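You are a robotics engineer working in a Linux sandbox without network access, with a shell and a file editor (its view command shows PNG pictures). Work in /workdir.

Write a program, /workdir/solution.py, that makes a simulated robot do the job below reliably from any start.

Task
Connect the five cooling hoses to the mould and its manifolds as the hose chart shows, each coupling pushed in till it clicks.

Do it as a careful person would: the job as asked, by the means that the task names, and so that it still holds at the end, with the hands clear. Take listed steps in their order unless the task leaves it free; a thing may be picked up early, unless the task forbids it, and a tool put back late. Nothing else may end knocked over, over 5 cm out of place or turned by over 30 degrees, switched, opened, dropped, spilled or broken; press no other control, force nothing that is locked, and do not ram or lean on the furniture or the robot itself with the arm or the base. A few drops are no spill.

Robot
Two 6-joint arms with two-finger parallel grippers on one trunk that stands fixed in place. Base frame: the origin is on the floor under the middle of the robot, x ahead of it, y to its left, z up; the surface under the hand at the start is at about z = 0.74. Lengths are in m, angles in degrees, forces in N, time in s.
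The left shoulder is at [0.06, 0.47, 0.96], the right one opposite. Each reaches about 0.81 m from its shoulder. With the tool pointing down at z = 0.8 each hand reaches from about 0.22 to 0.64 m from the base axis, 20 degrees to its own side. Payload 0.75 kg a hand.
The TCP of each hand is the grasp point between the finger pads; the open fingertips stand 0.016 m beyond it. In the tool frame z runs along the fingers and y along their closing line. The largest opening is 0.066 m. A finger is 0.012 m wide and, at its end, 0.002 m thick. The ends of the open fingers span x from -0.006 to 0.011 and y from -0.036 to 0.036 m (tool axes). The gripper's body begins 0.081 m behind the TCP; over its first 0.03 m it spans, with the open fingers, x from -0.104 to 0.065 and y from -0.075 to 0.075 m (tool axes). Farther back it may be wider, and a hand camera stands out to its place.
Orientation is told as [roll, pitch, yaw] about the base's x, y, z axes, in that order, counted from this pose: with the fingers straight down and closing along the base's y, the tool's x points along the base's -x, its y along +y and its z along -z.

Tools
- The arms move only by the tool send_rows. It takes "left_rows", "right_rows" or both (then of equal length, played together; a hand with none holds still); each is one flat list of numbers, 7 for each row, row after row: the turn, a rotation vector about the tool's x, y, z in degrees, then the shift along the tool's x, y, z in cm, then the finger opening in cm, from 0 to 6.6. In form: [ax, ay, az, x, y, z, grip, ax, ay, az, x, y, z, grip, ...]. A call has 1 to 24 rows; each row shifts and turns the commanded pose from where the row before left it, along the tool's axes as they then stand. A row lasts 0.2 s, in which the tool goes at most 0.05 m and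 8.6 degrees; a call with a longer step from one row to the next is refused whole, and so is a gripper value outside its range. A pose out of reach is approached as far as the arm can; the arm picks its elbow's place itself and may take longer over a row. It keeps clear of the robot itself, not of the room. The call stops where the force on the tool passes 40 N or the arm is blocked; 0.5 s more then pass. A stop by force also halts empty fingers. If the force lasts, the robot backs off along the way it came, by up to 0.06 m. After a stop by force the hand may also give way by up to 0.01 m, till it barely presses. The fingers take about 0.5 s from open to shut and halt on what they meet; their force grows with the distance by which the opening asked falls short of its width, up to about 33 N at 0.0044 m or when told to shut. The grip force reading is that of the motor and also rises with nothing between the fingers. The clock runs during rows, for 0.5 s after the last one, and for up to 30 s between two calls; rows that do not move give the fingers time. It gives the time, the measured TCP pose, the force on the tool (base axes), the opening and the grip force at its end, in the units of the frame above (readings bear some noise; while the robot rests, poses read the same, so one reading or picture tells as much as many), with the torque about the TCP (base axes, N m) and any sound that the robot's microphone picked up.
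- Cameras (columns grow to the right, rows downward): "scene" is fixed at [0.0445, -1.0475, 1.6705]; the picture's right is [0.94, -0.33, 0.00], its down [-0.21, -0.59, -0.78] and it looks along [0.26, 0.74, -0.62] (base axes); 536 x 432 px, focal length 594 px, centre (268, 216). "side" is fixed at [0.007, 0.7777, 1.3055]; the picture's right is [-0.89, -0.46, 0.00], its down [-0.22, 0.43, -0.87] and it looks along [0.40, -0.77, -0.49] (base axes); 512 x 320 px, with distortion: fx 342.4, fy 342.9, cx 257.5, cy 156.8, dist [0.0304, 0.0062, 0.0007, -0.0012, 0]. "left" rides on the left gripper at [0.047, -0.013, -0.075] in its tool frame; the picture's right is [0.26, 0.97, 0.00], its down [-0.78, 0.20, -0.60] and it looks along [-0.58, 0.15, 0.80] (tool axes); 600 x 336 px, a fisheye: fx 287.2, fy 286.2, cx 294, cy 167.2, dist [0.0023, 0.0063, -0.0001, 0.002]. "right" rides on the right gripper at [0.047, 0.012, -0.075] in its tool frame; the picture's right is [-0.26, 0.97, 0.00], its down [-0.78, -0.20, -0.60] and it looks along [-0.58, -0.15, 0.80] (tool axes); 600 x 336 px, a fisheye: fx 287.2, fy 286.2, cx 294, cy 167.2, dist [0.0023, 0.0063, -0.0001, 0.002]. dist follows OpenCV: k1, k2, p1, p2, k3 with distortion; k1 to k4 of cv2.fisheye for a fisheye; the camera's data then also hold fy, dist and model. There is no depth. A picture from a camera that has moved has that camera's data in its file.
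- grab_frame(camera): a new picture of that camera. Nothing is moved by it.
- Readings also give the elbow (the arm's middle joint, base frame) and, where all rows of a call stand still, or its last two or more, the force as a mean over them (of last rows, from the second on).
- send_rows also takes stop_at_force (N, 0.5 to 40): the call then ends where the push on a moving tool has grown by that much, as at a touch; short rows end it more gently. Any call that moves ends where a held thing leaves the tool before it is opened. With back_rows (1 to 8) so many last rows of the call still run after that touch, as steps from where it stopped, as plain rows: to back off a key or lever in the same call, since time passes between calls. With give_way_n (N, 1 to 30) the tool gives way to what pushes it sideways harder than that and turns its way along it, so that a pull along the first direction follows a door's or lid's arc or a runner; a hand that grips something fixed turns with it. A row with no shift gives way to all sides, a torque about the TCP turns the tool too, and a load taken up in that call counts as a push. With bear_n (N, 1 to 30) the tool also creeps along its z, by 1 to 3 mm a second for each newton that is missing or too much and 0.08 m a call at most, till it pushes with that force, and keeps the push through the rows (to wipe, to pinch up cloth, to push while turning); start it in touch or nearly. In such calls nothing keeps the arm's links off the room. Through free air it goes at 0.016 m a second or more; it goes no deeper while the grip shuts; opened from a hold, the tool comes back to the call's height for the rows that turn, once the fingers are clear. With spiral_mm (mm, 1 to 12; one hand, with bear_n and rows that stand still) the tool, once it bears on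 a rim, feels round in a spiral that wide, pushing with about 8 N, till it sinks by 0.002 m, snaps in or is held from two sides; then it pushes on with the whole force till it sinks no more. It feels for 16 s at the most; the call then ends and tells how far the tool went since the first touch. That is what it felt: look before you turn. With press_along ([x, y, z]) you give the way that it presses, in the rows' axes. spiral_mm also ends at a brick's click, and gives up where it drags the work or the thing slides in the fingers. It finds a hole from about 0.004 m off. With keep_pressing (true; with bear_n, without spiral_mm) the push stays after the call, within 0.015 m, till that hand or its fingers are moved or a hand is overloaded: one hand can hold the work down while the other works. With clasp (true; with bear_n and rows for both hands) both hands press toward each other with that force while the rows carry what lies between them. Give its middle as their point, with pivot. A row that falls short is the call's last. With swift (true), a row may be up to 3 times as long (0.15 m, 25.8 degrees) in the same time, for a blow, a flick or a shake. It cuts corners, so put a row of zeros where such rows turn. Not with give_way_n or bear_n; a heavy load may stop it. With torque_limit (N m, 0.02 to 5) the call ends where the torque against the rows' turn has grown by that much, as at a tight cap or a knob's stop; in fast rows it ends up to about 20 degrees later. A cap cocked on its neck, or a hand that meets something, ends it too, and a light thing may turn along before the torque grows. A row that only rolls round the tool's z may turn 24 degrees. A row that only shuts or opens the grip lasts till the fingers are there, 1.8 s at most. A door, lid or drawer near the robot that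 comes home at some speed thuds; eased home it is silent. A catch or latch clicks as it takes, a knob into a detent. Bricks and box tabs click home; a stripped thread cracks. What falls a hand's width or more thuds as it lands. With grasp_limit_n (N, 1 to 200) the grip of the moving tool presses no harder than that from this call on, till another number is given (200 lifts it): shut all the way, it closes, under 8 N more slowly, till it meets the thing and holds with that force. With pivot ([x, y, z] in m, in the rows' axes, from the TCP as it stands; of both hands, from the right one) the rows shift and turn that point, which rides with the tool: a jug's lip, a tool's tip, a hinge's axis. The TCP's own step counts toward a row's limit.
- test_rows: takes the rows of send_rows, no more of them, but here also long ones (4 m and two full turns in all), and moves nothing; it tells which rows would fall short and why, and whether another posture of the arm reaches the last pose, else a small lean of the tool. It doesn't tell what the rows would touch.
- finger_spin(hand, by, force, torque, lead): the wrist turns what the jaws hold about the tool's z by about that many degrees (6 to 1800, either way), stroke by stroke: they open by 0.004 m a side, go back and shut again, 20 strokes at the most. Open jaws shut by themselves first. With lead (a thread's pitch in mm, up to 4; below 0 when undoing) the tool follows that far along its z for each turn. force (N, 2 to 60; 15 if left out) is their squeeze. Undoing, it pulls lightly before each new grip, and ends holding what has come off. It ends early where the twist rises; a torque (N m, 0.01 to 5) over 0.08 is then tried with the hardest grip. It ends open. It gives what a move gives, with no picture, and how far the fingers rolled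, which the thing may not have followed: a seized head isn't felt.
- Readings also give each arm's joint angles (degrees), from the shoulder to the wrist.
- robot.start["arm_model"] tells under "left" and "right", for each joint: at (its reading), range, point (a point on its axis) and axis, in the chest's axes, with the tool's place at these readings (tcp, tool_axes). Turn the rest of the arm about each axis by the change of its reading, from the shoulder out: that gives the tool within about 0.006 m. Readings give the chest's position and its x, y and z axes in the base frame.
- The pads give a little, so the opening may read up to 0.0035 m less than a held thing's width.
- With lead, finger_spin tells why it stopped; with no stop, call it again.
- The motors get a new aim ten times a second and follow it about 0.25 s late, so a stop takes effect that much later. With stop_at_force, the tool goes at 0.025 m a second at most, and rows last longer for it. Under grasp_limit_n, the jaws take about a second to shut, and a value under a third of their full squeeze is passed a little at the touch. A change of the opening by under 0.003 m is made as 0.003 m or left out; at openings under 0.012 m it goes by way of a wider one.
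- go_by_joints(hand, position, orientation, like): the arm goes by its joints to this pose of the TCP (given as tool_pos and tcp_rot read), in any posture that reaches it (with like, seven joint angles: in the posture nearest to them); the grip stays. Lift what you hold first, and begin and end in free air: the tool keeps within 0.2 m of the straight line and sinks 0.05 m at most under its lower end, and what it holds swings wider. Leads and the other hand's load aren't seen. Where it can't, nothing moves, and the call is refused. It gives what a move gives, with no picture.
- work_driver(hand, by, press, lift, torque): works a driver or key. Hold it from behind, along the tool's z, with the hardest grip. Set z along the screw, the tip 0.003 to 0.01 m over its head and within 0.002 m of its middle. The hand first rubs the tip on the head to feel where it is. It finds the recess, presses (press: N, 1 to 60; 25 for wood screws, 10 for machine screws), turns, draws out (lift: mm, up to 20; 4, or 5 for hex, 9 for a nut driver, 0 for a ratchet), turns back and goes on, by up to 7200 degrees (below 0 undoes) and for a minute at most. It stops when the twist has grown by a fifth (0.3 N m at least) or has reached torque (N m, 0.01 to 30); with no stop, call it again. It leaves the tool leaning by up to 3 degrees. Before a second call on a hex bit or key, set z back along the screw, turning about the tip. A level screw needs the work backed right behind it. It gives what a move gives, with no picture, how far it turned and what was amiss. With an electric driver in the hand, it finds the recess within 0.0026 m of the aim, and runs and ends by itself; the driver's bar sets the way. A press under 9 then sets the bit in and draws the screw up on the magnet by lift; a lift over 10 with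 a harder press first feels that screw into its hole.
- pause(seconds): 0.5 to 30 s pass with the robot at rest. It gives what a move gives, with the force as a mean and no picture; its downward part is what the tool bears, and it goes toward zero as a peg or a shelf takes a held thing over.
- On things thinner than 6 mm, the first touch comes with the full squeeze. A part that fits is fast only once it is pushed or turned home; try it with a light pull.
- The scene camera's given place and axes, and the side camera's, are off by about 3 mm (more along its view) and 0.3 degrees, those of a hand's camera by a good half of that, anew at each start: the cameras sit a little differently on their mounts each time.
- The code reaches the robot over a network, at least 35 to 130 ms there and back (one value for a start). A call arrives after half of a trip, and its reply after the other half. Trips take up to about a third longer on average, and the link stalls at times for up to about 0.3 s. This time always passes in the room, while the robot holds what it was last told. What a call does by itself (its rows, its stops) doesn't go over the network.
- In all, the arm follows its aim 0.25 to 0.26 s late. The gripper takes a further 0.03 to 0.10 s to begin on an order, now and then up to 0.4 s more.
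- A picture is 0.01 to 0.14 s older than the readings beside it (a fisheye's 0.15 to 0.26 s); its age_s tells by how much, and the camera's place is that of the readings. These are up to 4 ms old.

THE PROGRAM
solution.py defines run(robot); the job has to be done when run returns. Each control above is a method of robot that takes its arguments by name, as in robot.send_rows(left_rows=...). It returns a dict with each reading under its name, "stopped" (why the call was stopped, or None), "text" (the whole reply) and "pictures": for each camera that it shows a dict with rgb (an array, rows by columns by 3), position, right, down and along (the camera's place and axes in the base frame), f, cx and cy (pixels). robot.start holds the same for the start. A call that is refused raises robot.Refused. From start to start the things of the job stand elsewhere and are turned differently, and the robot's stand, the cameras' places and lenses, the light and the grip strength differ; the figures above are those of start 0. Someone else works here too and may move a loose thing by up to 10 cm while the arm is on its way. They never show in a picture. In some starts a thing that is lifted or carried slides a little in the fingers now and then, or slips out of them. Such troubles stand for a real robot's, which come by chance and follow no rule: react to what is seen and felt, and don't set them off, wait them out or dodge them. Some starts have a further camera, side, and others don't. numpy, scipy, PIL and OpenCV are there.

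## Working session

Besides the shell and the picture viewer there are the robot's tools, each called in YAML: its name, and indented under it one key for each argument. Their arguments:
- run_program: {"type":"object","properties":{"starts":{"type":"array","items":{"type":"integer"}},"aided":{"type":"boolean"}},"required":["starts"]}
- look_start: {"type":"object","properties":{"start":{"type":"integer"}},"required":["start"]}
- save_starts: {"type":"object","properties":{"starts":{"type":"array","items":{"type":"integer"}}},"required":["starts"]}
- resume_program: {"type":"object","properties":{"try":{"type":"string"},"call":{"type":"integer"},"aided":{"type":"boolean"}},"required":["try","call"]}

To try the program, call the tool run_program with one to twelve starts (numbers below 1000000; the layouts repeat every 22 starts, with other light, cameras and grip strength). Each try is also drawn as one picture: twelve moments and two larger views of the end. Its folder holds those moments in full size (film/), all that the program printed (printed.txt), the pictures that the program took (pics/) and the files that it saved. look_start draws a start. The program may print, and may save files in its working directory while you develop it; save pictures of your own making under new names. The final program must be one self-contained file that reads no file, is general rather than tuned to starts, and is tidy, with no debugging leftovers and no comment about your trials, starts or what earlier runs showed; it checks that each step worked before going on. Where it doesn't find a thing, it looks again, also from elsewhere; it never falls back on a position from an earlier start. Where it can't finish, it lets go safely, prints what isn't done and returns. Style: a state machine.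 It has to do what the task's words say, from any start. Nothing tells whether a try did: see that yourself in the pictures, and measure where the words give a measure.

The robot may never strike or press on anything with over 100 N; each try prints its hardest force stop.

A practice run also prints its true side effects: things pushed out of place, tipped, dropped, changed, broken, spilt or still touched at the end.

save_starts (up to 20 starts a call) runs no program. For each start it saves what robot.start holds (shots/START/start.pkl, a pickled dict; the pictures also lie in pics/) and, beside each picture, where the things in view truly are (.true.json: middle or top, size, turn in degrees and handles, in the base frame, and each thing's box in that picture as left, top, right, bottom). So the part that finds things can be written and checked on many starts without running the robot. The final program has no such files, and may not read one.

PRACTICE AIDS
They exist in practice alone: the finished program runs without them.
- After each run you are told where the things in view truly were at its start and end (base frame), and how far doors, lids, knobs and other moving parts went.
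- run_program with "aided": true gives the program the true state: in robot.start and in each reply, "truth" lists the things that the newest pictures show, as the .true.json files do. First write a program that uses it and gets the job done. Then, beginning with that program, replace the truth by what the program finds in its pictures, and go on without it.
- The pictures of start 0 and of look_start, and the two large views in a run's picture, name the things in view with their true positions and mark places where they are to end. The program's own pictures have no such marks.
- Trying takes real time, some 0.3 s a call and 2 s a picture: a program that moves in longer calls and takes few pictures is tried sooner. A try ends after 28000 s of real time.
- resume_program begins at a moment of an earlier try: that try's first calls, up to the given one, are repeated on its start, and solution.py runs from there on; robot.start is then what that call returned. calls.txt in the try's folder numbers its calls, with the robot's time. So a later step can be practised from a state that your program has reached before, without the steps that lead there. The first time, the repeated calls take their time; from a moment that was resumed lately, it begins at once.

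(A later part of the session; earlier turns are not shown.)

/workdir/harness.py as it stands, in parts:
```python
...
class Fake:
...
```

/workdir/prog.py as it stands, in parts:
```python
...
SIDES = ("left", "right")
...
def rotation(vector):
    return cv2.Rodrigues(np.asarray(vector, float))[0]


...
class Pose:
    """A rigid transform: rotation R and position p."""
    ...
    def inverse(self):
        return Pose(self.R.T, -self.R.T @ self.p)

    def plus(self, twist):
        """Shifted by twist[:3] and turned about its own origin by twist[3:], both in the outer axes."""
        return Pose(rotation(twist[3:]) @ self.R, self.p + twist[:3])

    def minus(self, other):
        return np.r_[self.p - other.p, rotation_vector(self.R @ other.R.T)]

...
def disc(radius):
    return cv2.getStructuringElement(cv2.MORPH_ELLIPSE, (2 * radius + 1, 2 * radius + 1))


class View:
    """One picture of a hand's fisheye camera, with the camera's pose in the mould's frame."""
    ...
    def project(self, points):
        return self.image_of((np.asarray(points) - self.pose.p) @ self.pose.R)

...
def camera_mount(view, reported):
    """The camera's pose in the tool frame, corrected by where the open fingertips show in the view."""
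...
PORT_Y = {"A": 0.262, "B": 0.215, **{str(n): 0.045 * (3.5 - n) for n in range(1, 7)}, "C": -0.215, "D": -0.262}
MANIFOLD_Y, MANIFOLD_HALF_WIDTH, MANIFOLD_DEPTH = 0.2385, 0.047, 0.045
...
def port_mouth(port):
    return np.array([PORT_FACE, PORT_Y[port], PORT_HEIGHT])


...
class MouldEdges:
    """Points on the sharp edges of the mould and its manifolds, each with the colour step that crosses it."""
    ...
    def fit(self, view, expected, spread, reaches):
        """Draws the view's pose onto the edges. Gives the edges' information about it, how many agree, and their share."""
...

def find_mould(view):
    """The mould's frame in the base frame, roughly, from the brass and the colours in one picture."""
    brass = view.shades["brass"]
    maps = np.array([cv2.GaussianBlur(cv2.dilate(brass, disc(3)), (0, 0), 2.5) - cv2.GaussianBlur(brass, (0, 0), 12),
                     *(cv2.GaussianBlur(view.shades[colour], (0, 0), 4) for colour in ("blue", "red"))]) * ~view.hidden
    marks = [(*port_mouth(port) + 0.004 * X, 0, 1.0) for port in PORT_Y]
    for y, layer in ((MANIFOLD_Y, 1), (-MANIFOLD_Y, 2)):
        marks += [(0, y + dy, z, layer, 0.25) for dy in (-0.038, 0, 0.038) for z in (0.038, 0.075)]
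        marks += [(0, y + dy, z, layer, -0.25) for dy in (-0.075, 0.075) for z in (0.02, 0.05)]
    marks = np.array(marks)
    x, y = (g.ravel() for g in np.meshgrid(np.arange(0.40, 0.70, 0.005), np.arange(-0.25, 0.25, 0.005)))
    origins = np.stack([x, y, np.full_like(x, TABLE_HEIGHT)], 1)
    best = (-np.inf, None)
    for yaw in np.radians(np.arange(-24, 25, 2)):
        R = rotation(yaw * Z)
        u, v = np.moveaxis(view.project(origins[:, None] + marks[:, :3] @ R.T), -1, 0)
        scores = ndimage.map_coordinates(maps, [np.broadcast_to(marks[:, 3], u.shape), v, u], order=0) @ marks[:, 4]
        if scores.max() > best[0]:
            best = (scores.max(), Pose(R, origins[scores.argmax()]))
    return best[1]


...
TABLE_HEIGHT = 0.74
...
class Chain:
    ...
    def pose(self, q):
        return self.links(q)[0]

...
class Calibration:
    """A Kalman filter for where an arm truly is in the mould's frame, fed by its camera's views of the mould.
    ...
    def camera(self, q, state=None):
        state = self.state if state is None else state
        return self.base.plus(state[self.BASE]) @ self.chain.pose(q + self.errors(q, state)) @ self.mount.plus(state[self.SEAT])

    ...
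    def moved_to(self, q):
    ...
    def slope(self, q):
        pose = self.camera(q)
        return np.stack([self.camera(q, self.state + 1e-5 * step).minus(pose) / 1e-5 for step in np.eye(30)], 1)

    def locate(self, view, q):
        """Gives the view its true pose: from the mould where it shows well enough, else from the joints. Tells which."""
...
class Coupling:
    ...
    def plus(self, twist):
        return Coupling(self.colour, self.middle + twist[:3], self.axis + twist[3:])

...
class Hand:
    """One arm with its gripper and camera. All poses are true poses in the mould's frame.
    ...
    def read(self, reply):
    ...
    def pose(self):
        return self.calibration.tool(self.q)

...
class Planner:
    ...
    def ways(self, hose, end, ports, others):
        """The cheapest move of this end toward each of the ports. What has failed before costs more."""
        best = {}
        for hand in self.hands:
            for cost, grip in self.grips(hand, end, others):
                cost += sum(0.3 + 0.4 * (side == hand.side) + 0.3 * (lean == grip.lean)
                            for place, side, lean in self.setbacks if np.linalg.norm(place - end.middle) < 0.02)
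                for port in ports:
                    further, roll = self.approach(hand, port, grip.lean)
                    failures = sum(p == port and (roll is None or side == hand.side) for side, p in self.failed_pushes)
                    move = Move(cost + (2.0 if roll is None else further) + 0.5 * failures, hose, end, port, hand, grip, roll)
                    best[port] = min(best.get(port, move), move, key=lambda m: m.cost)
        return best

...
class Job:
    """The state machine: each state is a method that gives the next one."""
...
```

```bash
cd /workdir && cat > t23.py <<'E'
# t23.py RUN last_call side : replays a logged run and prints each camera fix
import sys,os,pickle,numpy as np
sys.path.insert(0,'/workdir'); import harness,prog
np.set_printoptions(precision=1,suppress=True,linewidth=200)
run,last,side=sys.argv[1],int(sys.argv[2]),sys.argv[3]
F=harness.Fake(f'runs/{run}/log.pkl')
orig=prog.Calibration.locate; fit=prog.MouldEdges.fit; fits=[]
def f2(s,view,*a):
    r=fit(s,view,*a); fits.append('%d/%.2f'%r[1:]); return r
prog.MouldEdges.fit=f2
def loc(s,view,q):
    if F.i>last: os._exit(0)
    fits.clear(); e=s.camera(q); sl=s.slope(q); sd=np.sqrt(np.diag(sl@s.covariance@sl.T))
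    ok=orig(s,view,q); d=view.pose.minus(e)
    if view.side==side: print(F.i,ok,fits,'at',e.p*1e3,'d',d[:3]*1e3,np.degrees(d[3:]),'sd',sd[:3]*1e3,np.degrees(sd[3:]),flush=True)
    return ok
prog.Calibration.locate=loc
prog.Job(F).run()
E
python3 t23.py 045_start235 185 right
```

```text
0 True ['118/0.68'] at [-225.9  -99.1  344.1] d [-21.5 -47.7  -0.1] [-2.2  1.6 15.6] sd [21.6 23.  13. ] [3.1 3.1 5.8]
6 True ['161/0.73'] at [-239.4 -202.1  221.3] d [ 8.9 -2.5  3. ] [2.3 0.8 0. ] sd [4.7 6.2 3. ] [0.6 0.7 0.6]
8 False ['13/0.06', '26/0.12'] at [-233.8 -446.5  223.3] d [0. 0. 0.] [0. 0. 0.] sd [6.2 3.3 2.2] [0.5 0.6 0.5]
10 False ['18/0.10', '20/0.11'] at [-234.5 -312.4  219.6] d [0. 0. 0.] [0. 0. 0.] sd [3.1 2.4 2.1] [0.4 0.6 0.5]
12 True ['15/0.07', '166/0.69'] at [-235.2  -99.1  218.7] d [-22.1  -5.7   0.6] [1.5 0.7 0.4] sd [3.6 2.5 2.3] [0.4 0.5 0.5]
14 True ['222/0.80'] at [-284.5  -93.1  279.2] d [ 2.9 -4.9 -0. ] [-0.1 -0.1  0.6] sd [1.9 2.5 1.7] [0.4 0.4 0.4]
16 True ['22/0.13', '93/0.56'] at [-283.2 -196.1  283.7] d [ 2.8 -0.8  1.8] [-0.1 -1.1  0.1] sd [1.3 1.8 1.7] [0.3 0.4 0.3]
18 False ['11/0.09', '47/0.41'] at [-284.4 -302.2  283.2] d [0. 0. 0.] [0. 0. 0.] sd [1.7 1.7 1.9] [0.3 0.4 0.3]
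20 False ['0/0.00', '0/0.00'] at [-283.1 -406.7  282.6] d [0. 0. 0.] [0. 0. 0.] sd [2.5 2.2 2.2] [0.3 0.5 0.4]
22 False ['0/0.00', '0/0.00'] at [-283.  -512.2  279.6] d [0. 0. 0.] [0. 0. 0.] sd [3.4 3.2 2.3] [0.4 0.5 0.4]
83 False ['9/0.08', '31/0.30'] at [-283.5 -305.2  279. ] d [0. 0. 0.] [0. 0. 0.] sd [1.8 1.8 1.9] [0.3 0.4 0.4]
85 True ['24/0.14', '99/0.60'] at [-279.7 -195.8  280.6] d [ 2.3 -0.6  0.2] [-0.2 -0.8  0.2] sd [1.3 1.8 1.6] [0.4 0.4 0.4]
87 True ['227/0.79'] at [-281.2  -91.1  279.5] d [-1.8 -1.6 -0.7] [-0.1  0.6  0.1] sd [1.5 1.7 1.6] [0.3 0.3 0.3]
89 True ['12/0.08', '102/0.61'] at [-190.6 -184.4  282.3] d [3.  2.3 0.7] [ 0.3 -0.9  0.5] sd [1.1 1.7 1.3] [0.3 0.3 0.3]
91 False ['5/0.11', '10/0.22'] at [-169.1 -290.2  143.6] d [0. 0. 0.] [0. 0. 0.] sd [2.  1.9 1.5] [0.3 0.4 0.4]
93 False ['2/0.07', '3/0.10'] at [-182.  -289.4  108. ] d [0. 0. 0.] [0. 0. 0.] sd [2.4 2.  1.7] [0.3 0.4 0.4]
100 False ['2/0.05', '9/0.23'] at [-167.5 -288.   122.8] d [0. 0. 0.] [0. 0. 0.] sd [2.2 2.  1.6] [0.3 0.4 0.4]
105 True ['10/0.09', '58/0.53'] at [-286.7 -304.8  281.3] d [ 3.6 -1.5  1.7] [-0.3 -1.  -0.6] sd [1.5 1.5 1.7] [0.3 0.4 0.3]
107 True ['99/0.58'] at [-284.7 -200.   280.5] d [ 0.4 -0.2 -1.3] [-0.2  0.1  0.4] sd [1.1 1.4 1.3] [0.3 0.3 0.3]
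109 True ['228/0.79'] at [-282.9  -91.3  278.8] d [-0.6 -0.9 -0.2] [0.1 0.4 0.1] sd [1.2 1.4 1.4] [0.3 0.3 0.3]
123 False ['9/0.17', '22/0.51'] at [-163.6 -285.6  137.1] d [0. 0. 0.] [0. 0. 0.] sd [2.  1.8 1.6] [0.4 0.4 0.4]
125 False ['5/0.12', '10/0.22'] at [-174.  -291.9   99.2] d [0. 0. 0.] [0. 0. 0.] sd [2.5 2.  1.8] [0.4 0.4 0.4]
131 False ['8/0.13', '19/0.40'] at [-150.2 -263.7  113.5] d [0. 0. 0.] [0. 0. 0.] sd [2.  1.9 1.7] [0.4 0.4 0.4]
145 True ['7/0.06', '59/0.55'] at [-283.6 -304.   281. ] d [ 2.7 -0.9  0.6] [-0.2 -0.7 -0.5] sd [1.4 1.3 1.5] [0.3 0.4 0.3]
147 True ['90/0.54'] at [-283.6 -196.9  280.6] d [ 0.2 -0.  -1. ] [-0.1  0.1  0.3] sd [1.  1.3 1.2] [0.3 0.3 0.3]
149 True ['226/0.78'] at [-283.3  -90.1  282.8] d [-0.2 -0.2 -0.2] [0.1 0.3 0.1] sd [1.1 1.3 1.4] [0.3 0.3 0.3]
151 False ['14/0.11', '18/0.13'] at [-140.7 -271.1  136.3] d [0. 0. 0.] [0. 0. 0.] sd [1.7 1.8 1.6] [0.3 0.4 0.4]
153 False ['11/0.14', '10/0.12'] at [-152.5 -282.3   97.9] d [0. 0. 0.] [0. 0. 0.] sd [2.1 1.9 1.8] [0.3 0.4 0.4]
160 False ['7/0.07', '29/0.34'] at [-152.3 -249.7  121.8] d [0. 0. 0.] [0. 0. 0.] sd [1.8 1.8 1.6] [0.4 0.3 0.4]
163 False ['9/0.09', '29/0.35'] at [-121.1 -249.6  122.8] d [0. 0. 0.] [0. 0. 0.] sd [1.7 1.9 1.6] [0.3 0.4 0.4]
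166 False ['12/0.13', '28/0.31'] at [-115.7 -246.2  122.6] d [0. 0. 0.] [0. 0. 0.] sd [1.6 1.9 1.6] [0.3 0.4 0.4]
171 False ['12/0.12', '32/0.40'] at [-121.6 -249.7  123.5] d [0. 0. 0.] [0. 0. 0.] sd [1.7 1.9 1.6] [0.3 0.4 0.4]
174 False ['10/0.12', '8/0.09'] at [-117.1 -245.   120.4] d [0. 0. 0.] [0. 0. 0.] sd [1.7 1.9 1.6] [0.3 0.4 0.4]
179 False ['7/0.07', '28/0.33'] at [-122.9 -248.5  122.6] d [0. 0. 0.] [0. 0. 0.] sd [1.7 1.9 1.6] [0.3 0.3 0.4]
182 False ['7/0.08', '23/0.27'] at [-118.  -243.7  119.7] d [0. 0. 0.] [0. 0. 0.] sd [1.7 1.9 1.7] [0.3 0.3 0.4]
```

```bash
cd /workdir && ls shots | sort -n | tr '\n' ' '; cat > t24.py <<'E'
import sys,glob,json,os,numpy as np,cv2,prog,math
from prog import *
from multiprocessing import Pool
def load(f,side):
    d=json.load(open(f[:-4]+'.json')); d['rgb']=cv2.imread(f)[...,::-1].copy(); return View(d,side,0.066)
def one(run):
    out=[]
    for s in SIDES:
        M=find_mould(load(f'{run}/pics/000_{s}.png',s)); out+=[*M.p[:2]*1e3,math.degrees(math.atan2(M.R[1,0],M.R[0,0]))]
    return run,out
runs={}
for r in sorted(glob.glob('runs/*')):
    if os.path.exists(r+'/pics/000_left.png') and int(r[5:8]) not in (26,27,28,29,30,35,36,37,40,41,42):
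        runs.setdefault(r.split('start')[1],r)
with Pool(os.cpu_count()) as p: R=p.map(one,runs.values())
for r,o in R:
    if max(abs(o[2]),abs(o[5]))>7: print(r,np.round(o))
print(len(R),np.percentile(np.abs([o for r,o in R])[:,[2,5]],[50,75,90,100],axis=0))
E
nproc; python3 t24.py; python3 - <<'E'
import cv2,numpy as np
cv2.imwrite('/workdir/tmp/a.png',np.hstack([cv2.imread(f'/workdir/runs/045_start235/pics/000_{s}.png') for s in ('left','right')]))
E
```

```text
0 1 2 3 4 5 6 7 8 9 10 11 12 13 14 15 16 17 18 19 20 21 22 23 24 25 26 27 28 29 30 31 32 33 34 35 36 37 38 39 2
runs/003_start13 [ 460.  180.   18.  410. -245.  -16.]
runs/006_start1 [515.  35.  -8. 535.  60.   0.]
runs/012_start10 [520.  65.   0. 545.  40.  -8.]
runs/017_start23 [515.  35.  -8. 540.  55.   0.]
runs/017_start32 [520.  55.   0. 545.  45.  -8.]
runs/019_start51 [535. 100.   2. 520.  90.   8.]
runs/019_start52 [555. 100.  -4. 525.  95.   8.]
runs/020_start45 [520.  25.  -8. 540.  65.  -2.]
runs/021_start111 [505.  35.  -8. 540.  60.   0.]
runs/025_start67 [510.  25.  -8. 545.  60.  -2.]
runs/025_start79 [530.  35.  -8. 530.  45.   0.]
runs/025_start89 [515.  35.  -8. 540.  55.   0.]
runs/025_start94 [540.  55.   2. 535.  35.   8.]
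runs/032_start987654 [475. 125. -20. 400.  75.  -2.]
runs/034_start133 [510.  35.  -8. 540.  60.   0.]
runs/038_start155 [510.  25.  -8. 535.  60.   0.]
runs/043_start221 [515.  35.  -8. 535.  55.   0.]
runs/043_start226 [540.  65.   4. 535.  35.   8.]
runs/043_start227 [490.  90. -10. 545.  90.   2.]
runs/044_start233 [530.  30.  -8. 535.  50.  -2.]
runs/044_start235 [530.  65.   0. 460.  60.  20.]
runs/044_start237 [465.  45. -16. 540.  20.  -4.]
110 [[ 2.  2.]
 [ 4.  4.]
 [ 8.  6.]
 [20. 20.]]
```

View /workdir/tmp/a.png

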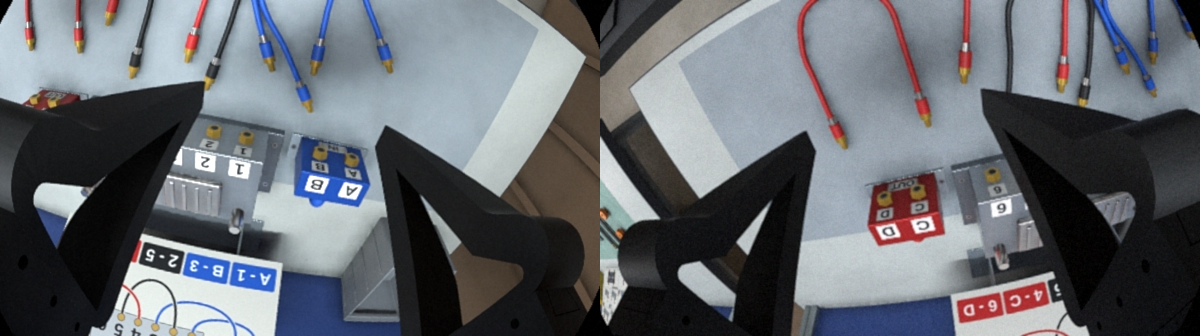

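```bash
cd /workdir && ls runs/032_start987654 runs/033_start987654 | tr '\n' ' '; cat runs/032_start987654/pics/000_left.json runs/033_start987654/pics/000_left.json | cut -c1-120; ls -d runs/*/log.pkl | wc -l; ls shots/0 shots/0/pics; df -h . | tail -1; free -g | head -2; sed -n 60,169p src/b_camera.py; cat src/a_geometry.py
```

```text
runs/032_start987654: pics  runs/033_start987654: calls.txt film film.png pics printed.txt solution.py {"position": [0.347, 0.2679, 1.1389], "right": [-0.2542, 0.9672, 0.0074], "down": [0.7836, 0.2014, 0.5877], "along": [0.
102
shots/0:
pics
start.pkl

shots/0/pics:
000_left.json
000_left.png
000_left.true.json
000_right.json
000_right.png
000_right.true.json
000_scene.json
000_scene.png
000_scene.true.json
000_side.json
000_side.png
000_side.true.json
/dev/vda        252G   22G   60G  27% /
               total        used        free      shared  buff/cache   available
Mem:               3           0           3           0           0           3
        return 1 + a2 * (k[0] + a2 * (k[1] + a2 * (k[2] + a2 * k[3])))

    def image_of(self, local):
        """Pixels of points given in the camera's own axes."""
        radius = np.hypot(local[..., 0], local[..., 1]) + 1e-12
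        angle = np.arctan2(radius, local[..., 2])
        return local[..., :2] * (angle * self.spread(np.minimum(angle, 1.4)) / radius)[..., None] * self.focal + self.centre

    def project(self, points):
        return self.image_of((np.asarray(points) - self.pose.p) @ self.pose.R)

    def rays(self, pixels):
        flat = (np.asarray(pixels, float) - self.centre) / self.focal
        radius = np.linalg.norm(flat, axis=-1) + 1e-12
        angle = radius
        for _ in range(5):
            angle = radius / self.spread(angle)
        local = np.concatenate([flat * (np.sin(angle) / radius)[..., None], np.cos(angle)[..., None]], -1)
        return local @ self.pose.R.T

    def shows(self, pixels, margin=3):
        """Which pixels lie in the picture and are not covered by the fingers."""
        height, width = self.hidden.shape
        u, v = np.moveaxis(np.round(pixels).astype(int), -1, 0)
        inside = (u >= margin) & (u < width - margin) & (v >= margin) & (v < height - margin)
        return inside & ~self.hidden[np.clip(v, 0, height - 1), np.clip(u, 0, width - 1)]

    def on_level(self, pixels, height):
        """Where the pixels' rays meet a level plane."""
        rays = self.rays(pixels)
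        return self.pose.p + rays * ((height - self.pose.p[2]) / np.minimum(rays[..., 2], -1e-3))[..., None]

    def sample(self, layer, pixels):
        return ndimage.map_coordinates(layer, [pixels[..., 1], pixels[..., 0]], order=1, mode="nearest")

    def gradients(self, blur, faint):
        """For each channel and pixel, the way in which the channel rises; of length one where it rises by more than faintly."""
        softened = [cv2.GaussianBlur(channel, (0, 0), blur) for channel in self.channels]
        fields = np.array([np.stack([cv2.Sobel(soft, -1, 1, 0), cv2.Sobel(soft, -1, 0, 1)], -1) for soft in softened]) * blur / 16
        fields *= (cv2.dilate(self.hidden.astype(np.uint8), disc(int(blur - 0.1))) == 0)[..., None]
        return fields / (np.linalg.norm(fields, axis=-1, keepdims=True) + faint)

    def normals(self, points, tangents, outward):
        """Pixels of edge points, and the edges' unit normals in the picture, pointing outward."""
        pixels = self.project(points)
        along = self.project(points + 1e-4 * tangents) - pixels
        normals = unit(np.stack([-along[..., 1], along[..., 0]], -1))
        away = self.project(points + 1e-4 * outward) - pixels
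        return pixels, normals * np.where((normals * away).sum(-1) < 0, -1, 1)[..., None]

    def slopes(self, points, normals):
        """How far each point's image moves along its normal as the point moves."""
        pixels = self.project(points)
        return np.stack([((self.project(points + 1e-5 * step) - pixels) * normals).sum(1) / 1e-5 for step in np.eye(3)], 1)

    def edges(self, pixels, normals, channel, sign, reach, least=4.0):
        """Looks along each normal for a step of the given sign. Gives which were found, and their pixels."""
        steps = np.arange(-reach - 1.5, reach + 1.51, 0.5)
        line = pixels[:, None] + steps[None, :, None] * normals[:, None]
        layer = np.broadcast_to(channel[:, None], line.shape[:2])
        profile = ndimage.map_coordinates(self.channels, [layer, line[..., 1], line[..., 0]], order=1, mode="nearest")
        slope = (profile[:, 2:] - profile[:, :-2]) * sign[:, None]
        steps = steps[1:-1]
        best = np.argmax(slope[:, 1:-1] * np.exp(-0.5 * (steps[1:-1] / reach) ** 2), 1) + 1
        rows = np.arange(len(pixels))
        before, peak, after = slope[rows, best - 1], slope[rows, best], slope[rows, best + 1]
        offset = steps[best] + 0.25 * (before - after) / np.minimum(before - 2 * peak + after, -1e-6)
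        found = (peak > least) & (peak >= before) & (peak >= after)
        spots = pixels + np.where(found, offset, 0)[:, None] * normals
        return found & self.shows(spots), spots


# The finger's inner face in the tool frame: its end, and how its front and back edges run toward the wrist.
FINGER_END, FINGER_BACK, FINGER_FRONT, FINGER_THICKNESS = 0.016, 0.0083, -0.0012, 0.003
FINGER_FRONT_EDGE, FINGER_BACK_EDGE = np.array([-0.351, 0.094, -1.0]), np.array([0.205, 0.418, -1.0])


def camera_mount(view, reported):
    """The camera's pose in the tool frame, corrected by where the open fingertips show in the view."""
    view, rows = copy.copy(view), []
    view.hidden = np.zeros_like(view.hidden)
    for mirror in (np.ones(3), np.array([1, -1, 1])):
        back, front = (np.array([x, view.opening / 2 - 0.0002, FINGER_END]) for x in (FINGER_BACK, FINGER_FRONT))
        for start, run, outward in ((back, front - back, -Y), (front, 0.03 * FINGER_FRONT_EDGE, -Y),
                                    (back + FINGER_THICKNESS * Y, 0.02 * FINGER_BACK_EDGE, X)):
            rows += [np.r_[start + share * run, unit(run), outward] * np.tile(mirror, 3) for share in np.linspace(0.2, 0.8, 9)]
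    points, tangents, outward = np.split(np.array(rows), 3, axis=1)
    shift = np.zeros(3)
    for reach in (14, 10, 6, 4, 3, 2):
        view.pose = reported.shifted(shift)
        pixels, normals = view.normals(points, tangents, outward)
        found, spots = view.edges(pixels, normals, np.full(len(points), LIGHT), np.ones(len(points)), reach, least=6)
        slope, miss = -view.slopes(points, normals), ((pixels - spots) * normals).sum(1)
        weight = found / (1 + (miss / (0.5 * reach)) ** 2) ** 2 / (0.3 * reach) ** 2
        information = np.eye(3) / 0.002 ** 2 + slope.T @ (slope * weight[:, None])
        shift = shift - np.linalg.solve(information, shift / 0.002 ** 2 + slope.T @ (weight * miss))
    return reported.shifted(shift)


def view_of_the_grip(view, mount):
    """The view in the tool frame, with only the finger next to the camera hiding anything."""
    view = copy.copy(view)
    view.pose = mount
    mirror = np.array([1, np.sign(mount.p[1]), 1])
    back, front = (np.array([x, 0.0078, FINGER_END]) for x in (FINGER_BACK, FINGER_FRONT))
    outline = [back + 0.04 * FINGER_BACK_EDGE, back + FINGER_THICKNESS * Y, back,
               *(front + run * FINGER_FRONT_EDGE for run in np.arange(0, 0.061, 0.01)), front + 0.06 * FINGER_FRONT_EDGE + 0.03 * Y]
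    mask = cv2.fillPoly(np.zeros(view.hidden.shape, np.uint8), [np.round(view.project(np.array(outline) * mirror)).astype(np.int32)], 1)
    view.hidden = cv2.dilate(mask, disc(2)) > 0
    return view
"""Connects the five cooling hoses to the mould and its manifolds as the hose chart shows.

The hands' cameras find the mould, which then serves as the gauge for where each arm truly is. They also find the loose
couplings and trace the hoses between them. One coupling at a time is picked up, measured between the fingers, brought
before its port, pushed in till it clicks and tried with a light pull. At the end all ten are looked at from close by.
The state machine is the class Job at the end of this file.
"""

import copy
import itertools
import math

import cv2
import numpy as np
from scipy import ndimage
from scipy.spatial.transform import Rotation

# ---------------------------------------------------------------- geometry

X, Y, Z = np.eye(3)
SIDES = ("left", "right")


def unit(v):
    v = np.asarray(v, float)
    return v / (np.linalg.norm(v, axis=-1, keepdims=True) + 1e-12)


def combinations_of(*ranges):
    """All combinations of the ranges' values, one to a row."""
    return np.array(list(itertools.product(*ranges)), float)


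def rotation(vector):
    return cv2.Rodrigues(np.asarray(vector, float))[0]


def rotation_vector(matrix):
    return cv2.Rodrigues(np.ascontiguousarray(matrix))[0].ravel() if np.trace(matrix) < 2.999 else \
        np.array([matrix[2, 1] - matrix[1, 2], matrix[0, 2] - matrix[2, 0], matrix[1, 0] - matrix[0, 1]]) / 2


def orthonormal(matrix):
    u, _, v = np.linalg.svd(matrix)
    return u @ v


class Pose:
    """A rigid transform: rotation R and position p."""

    def __init__(self, R, p):
        self.R, self.p = R, np.asarray(p, float)

    def __matmul__(self, other):
        return Pose(self.R @ other.R, self.R @ other.p + self.p)

    def __call__(self, points):
        return np.asarray(points) @ self.R.T + self.p

    def inverse(self):
        return Pose(self.R.T, -self.R.T @ self.p)

    def plus(self, twist):
        """Shifted by twist[:3] and turned about its own origin by twist[3:], both in the outer axes."""
        return Pose(rotation(twist[3:]) @ self.R, self.p + twist[:3])

    def minus(self, other):
        return np.r_[self.p - other.p, rotation_vector(self.R @ other.R.T)]

    def shifted(self, shift):
        return Pose(self.R, self.p + shift)


def tool_axes(roll, pitch, yaw):
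    """The tool's axes for the robot's roll, pitch and yaw in degrees."""
    roll, pitch, yaw = np.radians([roll, pitch, yaw])
    return rotation(yaw * Z) @ rotation(pitch * Y) @ rotation(roll * X) @ np.diag([-1.0, 1.0, -1.0])
```

save_starts:
  starts: [300,301,302,303,304,305,306,307,308,309,310,311,312,313,314,315,316,317,318,319]

```text
shots/300: start.pkl, pics/000_scene.true.json, pics/000_right.true.json, pics/000_left.true.json, pics/000_side.true.json
shots/301: start.pkl, pics/000_scene.true.json, pics/000_right.true.json, pics/000_left.true.json, pics/000_side.true.json
shots/302: start.pkl, pics/000_scene.true.json, pics/000_right.true.json, pics/000_left.true.json, pics/000_side.true.json
shots/303: start.pkl, pics/000_scene.true.json, pics/000_right.true.json, pics/000_left.true.json, pics/000_side.true.json
shots/304: start.pkl, pics/000_scene.true.json, pics/000_right.true.json, pics/000_left.true.json, pics/000_side.true.json
shots/305: start.pkl, pics/000_scene.true.json, pics/000_right.true.json, pics/000_left.true.json, pics/000_side.true.json
shots/306: start.pkl, pics/000_scene.true.json, pics/000_right.true.json, pics/000_left.true.json, pics/000_side.true.json
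shots/307: start.pkl, pics/000_scene.true.json, pics/000_right.true.json, pics/000_left.true.json, pics/000_side.true.json
shots/308: start.pkl, pics/000_scene.true.json, pics/000_right.true.json, pics/000_left.true.json, pics/000_side.true.json
shots/309: start.pkl, pics/000_scene.true.json, pics/000_right.true.json, pics/000_left.true.json, pics/000_side.true.json
shots/310: start.pkl, pics/000_scene.true.json, pics/000_right.true.json, pics/000_left.true.json, pics/000_side.true.json
shots/311: start.pkl, pics/000_scene.true.json, pics/000_right.true.json, pics/000_left.true.json, pics/000_side.true.json
shots/312: start.pkl, pics/000_scene.true.json, pics/000_right.true.json, pics/000_left.true.json, pics/000_side.true.json
shots/313: start.pkl, pics/000_scene.true.json, pics/000_right.true.json, pics/000_left.true.json, pics/000_side.true.json
shots/314: start.pkl, pics/000_scene.true.json, pics/000_right.true.json, pics/000_left.true.json, pics/000_side.true.json
shots/315: start.pkl, pics/000_scene.true.json, pics/000_right.true.json, pics/000_left.true.json, pics/000_side.true.json
shots/316: start.pkl, pics/000_scene.true.json, pics/000_right.true.json, pics/000_left.true.json, pics/000_side.true.json
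shots/317: start.pkl, pics/000_scene.true.json, pics/000_right.true.json, pics/000_left.true.json, pics/000_side.true.json
shots/318: start.pkl, pics/000_scene.true.json, pics/000_right.true.json, pics/000_left.true.json, pics/000_side.true.json
shots/319: start.pkl, pics/000_scene.true.json, pics/000_right.true.json, pics/000_left.true.json, pics/000_side.true.json
```

save_starts:
  starts: [320,321,322,323,324,325,326,327,328,329,330,331,332,333,334,335,336,337,338,339]

```text
shots/320: start.pkl, pics/000_scene.true.json, pics/000_right.true.json, pics/000_left.true.json, pics/000_side.true.json
shots/321: start.pkl, pics/000_scene.true.json, pics/000_right.true.json, pics/000_left.true.json, pics/000_side.true.json
shots/322: start.pkl, pics/000_scene.true.json, pics/000_right.true.json, pics/000_left.true.json, pics/000_side.true.json
shots/323: start.pkl, pics/000_scene.true.json, pics/000_right.true.json, pics/000_left.true.json, pics/000_side.true.json
shots/324: start.pkl, pics/000_scene.true.json, pics/000_right.true.json, pics/000_left.true.json, pics/000_side.true.json
shots/325: start.pkl, pics/000_scene.true.json, pics/000_right.true.json, pics/000_left.true.json, pics/000_side.true.json
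shots/326: start.pkl, pics/000_scene.true.json, pics/000_right.true.json, pics/000_left.true.json, pics/000_side.true.json
shots/327: start.pkl, pics/000_scene.true.json, pics/000_right.true.json, pics/000_left.true.json, pics/000_side.true.json
shots/328: start.pkl, pics/000_scene.true.json, pics/000_right.true.json, pics/000_left.true.json, pics/000_side.true.json
shots/329: start.pkl, pics/000_scene.true.json, pics/000_right.true.json, pics/000_left.true.json, pics/000_side.true.json
shots/330: start.pkl, pics/000_scene.true.json, pics/000_right.true.json, pics/000_left.true.json, pics/000_side.true.json
shots/331: start.pkl, pics/000_scene.true.json, pics/000_right.true.json, pics/000_left.true.json, pics/000_side.true.json
shots/332: start.pkl, pics/000_scene.true.json, pics/000_right.true.json, pics/000_left.true.json, pics/000_side.true.json
shots/333: start.pkl, pics/000_scene.true.json, pics/000_right.true.json, pics/000_left.true.json, pics/000_side.true.json
shots/334: start.pkl, pics/000_scene.true.json, pics/000_right.true.json, pics/000_left.true.json, pics/000_side.true.json
shots/335: start.pkl, pics/000_scene.true.json, pics/000_right.true.json, pics/000_left.true.json, pics/000_side.true.json
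shots/336: start.pkl, pics/000_scene.true.json, pics/000_right.true.json, pics/000_left.true.json, pics/000_side.true.json
shots/337: start.pkl, pics/000_scene.true.json, pics/000_right.true.json, pics/000_left.true.json, pics/000_side.true.json
shots/338: start.pkl, pics/000_scene.true.json, pics/000_right.true.json, pics/000_left.true.json, pics/000_side.true.json
shots/339: start.pkl, pics/000_scene.true.json, pics/000_right.true.json, pics/000_left.true.json, pics/000_side.true.json
```

save_starts:
  starts: [340,341,342,343,344,345,346,347,348,349,350,351,352,353,354,355,356,357,358,359]

```text
shots/340: start.pkl, pics/000_scene.true.json, pics/000_right.true.json, pics/000_left.true.json, pics/000_side.true.json
shots/341: start.pkl, pics/000_scene.true.json, pics/000_right.true.json, pics/000_left.true.json, pics/000_side.true.json
shots/342: start.pkl, pics/000_scene.true.json, pics/000_right.true.json, pics/000_left.true.json, pics/000_side.true.json
shots/343: start.pkl, pics/000_scene.true.json, pics/000_right.true.json, pics/000_left.true.json, pics/000_side.true.json
shots/344: start.pkl, pics/000_scene.true.json, pics/000_right.true.json, pics/000_left.true.json, pics/000_side.true.json
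shots/345: start.pkl, pics/000_scene.true.json, pics/000_right.true.json, pics/000_left.true.json, pics/000_side.true.json
shots/346: start.pkl, pics/000_scene.true.json, pics/000_right.true.json, pics/000_left.true.json, pics/000_side.true.json
shots/347: start.pkl, pics/000_scene.true.json, pics/000_right.true.json, pics/000_left.true.json, pics/000_side.true.json
shots/348: start.pkl, pics/000_scene.true.json, pics/000_right.true.json, pics/000_left.true.json, pics/000_side.true.json
shots/349: start.pkl, pics/000_scene.true.json, pics/000_right.true.json, pics/000_left.true.json, pics/000_side.true.json
shots/350: start.pkl, pics/000_scene.true.json, pics/000_right.true.json, pics/000_left.true.json, pics/000_side.true.json
shots/351: start.pkl, pics/000_scene.true.json, pics/000_right.true.json, pics/000_left.true.json, pics/000_side.true.json
shots/352: start.pkl, pics/000_scene.true.json, pics/000_right.true.json, pics/000_left.true.json, pics/000_side.true.json
shots/353: start.pkl, pics/000_scene.true.json, pics/000_right.true.json, pics/000_left.true.json, pics/000_side.true.json
shots/354: start.pkl, pics/000_scene.true.json, pics/000_right.true.json, pics/000_left.true.json, pics/000_side.true.json
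shots/355: start.pkl, pics/000_scene.true.json, pics/000_right.true.json, pics/000_left.true.json, pics/000_side.true.json
shots/356: start.pkl, pics/000_scene.true.json, pics/000_right.true.json, pics/000_left.true.json, pics/000_side.true.json
shots/357: start.pkl, pics/000_scene.true.json, pics/000_right.true.json, pics/000_left.true.json, pics/000_side.true.json
shots/358: start.pkl, pics/000_scene.true.json, pics/000_right.true.json, pics/000_left.true.json, pics/000_side.true.json
shots/359: start.pkl, pics/000_scene.true.json, pics/000_right.true.json, pics/000_left.true.json, pics/000_side.true.json
```

```bash
cd /workdir && python3 -c "
import json
for t in json.load(open('shots/0/pics/000_scene.true.json'))[:40]: print(str(t)[:150])" | sort | uniq | head -8; python3 - <<'E'
import cv2,numpy as np
cv2.imwrite('/workdir/tmp/a.png',np.vstack([np.hstack([cv2.resize(cv2.imread(f'/workdir/shots/{s}/pics/000_scene.png'),None,fx=.75,fy=.75,interpolation=cv2.INTER_AREA) for s in r]) for r in ((300,301,302),(303,304,310))]))
E
```

```text
Traceback (most recent call last):
  File "<string>", line 3, in <module>
    for t in json.load(open('shots/0/pics/000_scene.true.json'))[:40]: print(str(t)[:150])
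             ~~~~~~~~~~~~~~~~~~~~~~~~~~~~~~~~~~~~~~~~~~~~~~~~~~~^^^^^
KeyError: slice(None, 40, None)
```

View /workdir/tmp/a.png

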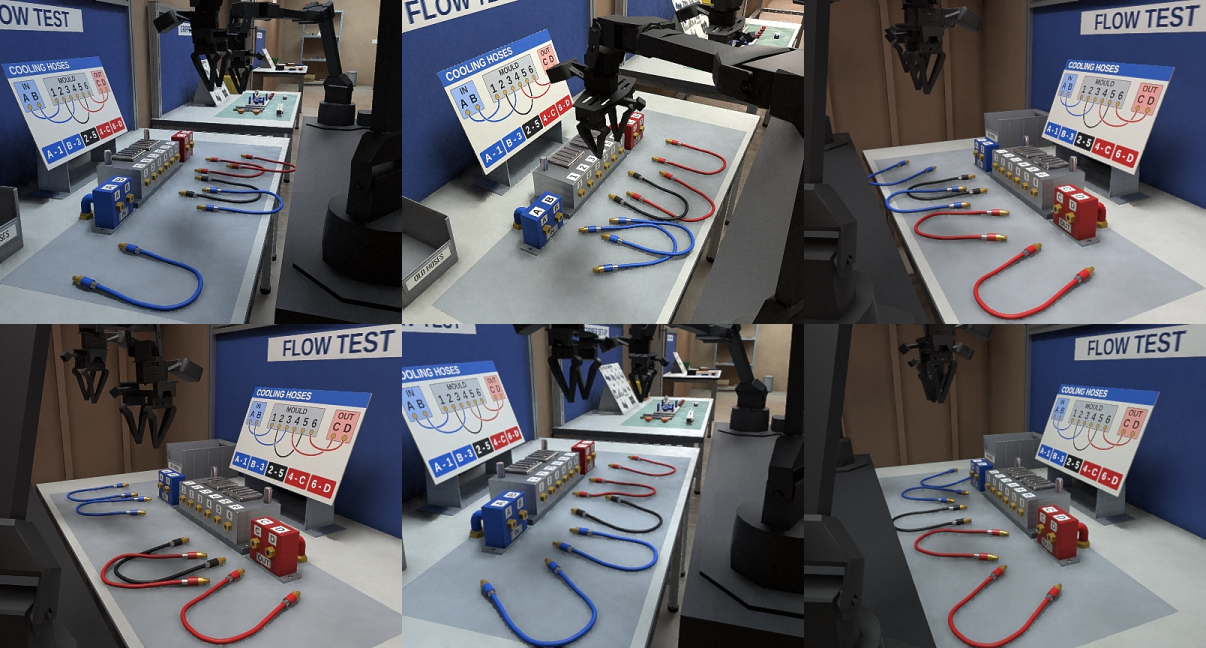

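```bash
cd /workdir && mkdir -p cache && cat > mkcache.py <<'E'
import glob,pickle,os
def slim(st):
    st=dict(st); st['pictures']={s:st['pictures'][s] for s in ('left','right')}; st.pop('truth',None); return st
for f in glob.glob('shots/*/start.pkl'):
    n=f.split('/')[1]
    if not os.path.exists(f'cache/{n}.pkl'): pickle.dump(slim(pickle.load(open(f,'rb'))),open(f'cache/{n}.pkl','wb'))
for f in sorted(glob.glob('runs/*/log.pkl')):
    n=f.split('/')[1].split('start')[1]
    if not os.path.exists(f'cache/{n}.pkl'):
        st=pickle.load(open(f,'rb'))[0][2]
        if st.get('t',1)==0 and 'arm_model' in st: pickle.dump(slim(st),open(f'cache/{n}.pkl','wb'))
print(len(glob.glob('cache/*.pkl')))
E
python3 mkcache.py; python3 -c "
import json
d=json.load(open('shots/0/pics/000_scene.true.json')); print({k:str(v)[:200] for k,v in d.items()})"
cat > t25.py <<'E'
# first fix over all cached starts
import sys,glob,pickle,os,numpy as np,prog,math,time
from prog import *
from multiprocessing import Pool
OFF={0:0,1:50,2:100,3:50,4:50,5:-50,6:50,7:100,8:100,9:50,10:50,11:100,12:50,13:50,14:50,15:50,16:50,17:50,18:100,19:50,20:-50,21:-50}
class R: pass
def one(f):
    n=int(os.path.basename(f)[:-4]); r=R(); r.start=pickle.load(open(f,'rb')); out=[]
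    hands=[Hand(r,s) for s in SIDES]; views=[View(r.start['pictures'][h.side],h.side,h.opening) for h in hands]
    try: Ms=find_mould(views)
    except AttributeError: Ms=[find_mould(v) for v in views]
    for h,v,M in zip(hands,views,Ms):
        mount=camera_mount(v,h.reported.inverse()@v.reported); c=Calibration(h.chain,M,mount,0.015); c.moved_to(h.q); ok=c.locate(v,h.q)
        T=np.array([.485 if n%22==2 else .535,OFF[n%22]/1e3]); B=c.base.plus(c.state[c.BASE]).inverse()
        out.append([*(M.p[:2]-T)*1e3,math.degrees(math.atan2(M.R[1,0],M.R[0,0])),v.agree,*(B.p[:2]-T)*1e3,math.degrees(math.atan2(B.R[1,0],B.R[0,0]))])
    return n,out
if __name__=='__main__':
    np.set_printoptions(precision=0,suppress=True,linewidth=200); cv2.setNumThreads(1)
    with Pool(2) as p: Rr=p.map(one,sorted(glob.glob('cache/*.pkl')))
    for n,o in Rr:
        for s,x in zip(SIDES,o):
            if abs(x[2])>9 or max(abs(x[0]),abs(x[1]))>40 or x[3]<70: print(n,s,np.array(x))
    A=np.array([o for n,o in Rr]).reshape(-1,7); print(len(A)); print(np.percentile(np.abs(A),[0,5,50,90,99,100],axis=0)); print(A.std(0),A.mean(0))
E
time OMP_NUM_THREADS=1 OPENBLAS_NUM_THREADS=1 python3 t25.py
```

```text
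161
{'time_s': '0.0', 'things': "[{'name': 'blue hose', 'centre': [0.402, 0.433, 0.745], 'corners': [[0.339, 0.419, 0.744], [0.443, 0.335, 0.748], [0.508, 0.436, 0.748], [0.381, 0.496, 0.744]], 'top_z': 0.748, 'box': [199, 128, 252, "}
235 right [-75.  10.  20. 118. -75.  37.  20.]
28 right [-10. -15.  10. 189. -34.  38.  12.]
308 left [-55.   5. -12. 117. -48. -19. -12.]
316 left [15.  5. -6.  0. 15.  5. -6.]
323 right [-75.  10.  20.  96. -79.  33.  19.]
322
[[  0.   0.   0.   0.   0.   0.   0.]
 [  0.   0.   0. 131.   1.   1.   0.]
 [ 10.  10.   2. 190.   6.   9.   3.]
 [ 20.  25.   6. 229.  16.  25.   8.]
 [ 34.  35.  10. 276.  33.  38.  12.]
 [ 75.  35.  20. 309.  79.  40.  20.]]
[14. 14.  4. 36. 11. 15.  4.] [  3.  -5.  -1. 188.  -4.  -3.  -0.]
real	5m6.588s
user	8m30.931s
sys	1m6.711s
```

```bash
cd /workdir && cp prog.py prog_v5.py && python3 - <<'E'
def sub(f,a,b):
    s=open(f).read(); assert s.count(a)==1,(f,a,s.count(a)); open(f,'w').write(s.replace(a,b))
s=open('src/c_mould.py').read(); i=s.index('def find_mould(view):')
s=s[:i]+'''def mould_likeness(view, yaws, origins):
    """How well the brass and the colours in one picture agree with the mould at each of these yaws and places in the base frame."""
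    brass = view.shades["brass"]
    maps = np.array([cv2.GaussianBlur(cv2.dilate(brass, disc(3)), (0, 0), 2.5) - cv2.GaussianBlur(brass, (0, 0), 12),
                     *(cv2.GaussianBlur(view.shades[colour], (0, 0), 4) for colour in ("blue", "red"))]) * ~view.hidden
    marks = [(*port_mouth(port) + 0.004 * X, 0, 1.0) for port in PORT_Y]
    for y, layer in ((MANIFOLD_Y, 1), (-MANIFOLD_Y, 2)):
        marks += [(0, y + dy, z, layer, 0.25) for dy in (-0.038, 0, 0.038) for z in (0.038, 0.075)]
        marks += [(0, y + dy, z, layer, -0.25) for dy in (-0.075, 0.075) for z in (0.02, 0.05)]
    marks, scores = np.array(marks), []
    for yaw in yaws:
        u, v = np.moveaxis(view.project(origins[..., None, :] + marks[:, :3] @ rotation(yaw * Z).T), -1, 0)
        scores.append(ndimage.map_coordinates(maps, [np.broadcast_to(marks[:, 3], u.shape), v, u], order=0) @ marks[:, 4])
    return np.array(scores)


def find_mould(views):
    """The mould's frame in the base frame, roughly, as each of the two hands sees it.

    A hand may see only one end of the mould, so what the other sees near the same place counts too.
    """
    yaws = np.radians(np.arange(-24, 25, 2))
    origins = np.stack(np.broadcast_arrays(np.arange(0.40, 0.70, 0.005)[:, None], np.arange(-0.25, 0.25, 0.005), TABLE_HEIGHT), -1)
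    scores = [mould_likeness(view, yaws, origins) for view in views]
    for own, other in (scores, scores[::-1]):
        turn, *place = np.unravel_index((own + ndimage.maximum_filter(other, (9, 15, 15))).argmax(), own.shape)
        yield Pose(rotation(yaws[turn] * Z), origins[tuple(place)])
'''
open('src/c_mould.py','w').write(s)
sub('src/i_job.py','''        for hand in self.hands:
            view = View(self.robot.start["pictures"][hand.side], hand.side, hand.opening)
            mount = camera_mount(view, hand.reported.inverse() @ view.reported)
            hand.calibration = Calibration(hand.chain, find_mould(view), mount, 0.015)
''','''        views = [View(self.robot.start["pictures"][hand.side], hand.side, hand.opening) for hand in self.hands]
        for hand, view, mould in zip(self.hands, views, find_mould(views)):
            mount = camera_mount(view, hand.reported.inverse() @ view.reported)
            hand.calibration = Calibration(hand.chain, mould, mount, 0.015)
''')
sub('t25.py','''    try: Ms=find_mould(views)
    except AttributeError: Ms=[find_mould(v) for v in views]
''','''    Ms=list(find_mould(views))
''')
E
python3 build.py; time OMP_NUM_THREADS=1 OPENBLAS_NUM_THREADS=1 python3 t25.py
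```

```text
28 right [-10. -15.  10. 189. -34.  38.  12.]
316 left [15.  5. -6.  0. 15.  5. -6.]
322
[[  0.   0.   0.   0.   0.   0.   0.]
 [  0.   0.   0. 132.   0.   1.   0.]
 [ 10.  10.   2. 190.   6.   9.   3.]
 [ 20.  25.   6. 229.  15.  24.   7.]
 [ 30.  34.   8. 276.  26.  38.  10.]
 [ 35.  35.  10. 309.  34.  40.  12.]]
[12. 13.  3. 36.  9. 14.  4.] [  4.  -5.  -1. 188.  -3.  -3.  -1.]
real	4m42.939s
user	7m54.528s
sys	1m3.546s
```

```bash
cd /workdir && sed -i 's/for i,(name,kw,rep) in enumerate(L):/for i,(name,kw,rep,*_) in enumerate(L):/' t26.py && export OMP_NUM_THREADS=1 OPENBLAS_NUM_THREADS=1; time python3 t26.py 045_start235 045_start233 031_start110 031_start112 031_start113 031_start114 031_start117 031_start118 031_start120 031_start126; BAD=18 LAST=250 python3 t26.py 045_start235 045_start233 031_start110 031_start112
```

```text
045_start235 looks 124 fixed 117 | close 35/35 | many-edge misses 0 | chi max 9 n>30: 0 | close step med 0.3 max 1.1 | 9s
045_start233 looks 109 fixed 83 | close 14/18 | many-edge misses 0 | chi max 8 n>30: 0 | close step med 0.3 max 1.1 | 15s
031_start110 looks 116 fixed 83 | close 14/15 | many-edge misses 0 | chi max 4 n>30: 0 | close step med 0.6 max 1.9 | 17s
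031_start112 looks 120 fixed 81 | close 14/14 | many-edge misses 1 | chi max 3 n>30: 0 | close step med 0.3 max 0.5 | 18s
031_start113 looks 111 fixed 79 | close 14/15 | many-edge misses 0 | chi max 5 n>30: 0 | close step med 0.5 max 1.1 | 15s
031_start114 looks 104 fixed 77 | close 12/16 | many-edge misses 3 | chi max 3 n>30: 0 | close step med 0.3 max 1.1 | 14s
031_start117 looks 110 fixed 84 | close 13/16 | many-edge misses 1 | chi max 6 n>30: 0 | close step med 0.4 max 1.0 | 16s
031_start118 looks 110 fixed 87 | close 18/19 | many-edge misses 0 | chi max 9 n>30: 0 | close step med 0.4 max 1.0 | 16s
031_start120 looks 107 fixed 74 | close 13/14 | many-edge misses 0 | chi max 10 n>30: 0 | close step med 0.3 max 0.6 | 16s
031_start126 looks 109 fixed 85 | close 12/14 | many-edge misses 2 | chi max 6 n>30: 0 | close step med 0.5 max 1.7 | 15s
chi [ 0.4  1.4  4.7 10.4]
045_start235 looks 78 fixed 12 | close 0/17 | many-edge misses 49 | chi max 52 n>30: 2 | close step med 0.0 max 0.0 | 55s
045_start233 looks 65 fixed 12 | close 0/11 | many-edge misses 46 | chi max 38 n>30: 1 | close step med 0.0 max 0.0 | 48s
031_start110 looks 71 fixed 23 | close 3/10 | many-edge misses 27 | chi max 39 n>30: 1 | close step med 0.0 max 1.2 | 51s
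031_start112 looks 82 fixed 38 | close 6/7 | many-edge misses 19 | chi max 47 n>30: 2 | close step med 0.5 max 4.3 | 36s
chi [ 3.6 28.1 47.6 52.3]
real	1m25.515s
user	2m26.378s
sys	0m15.907s
```

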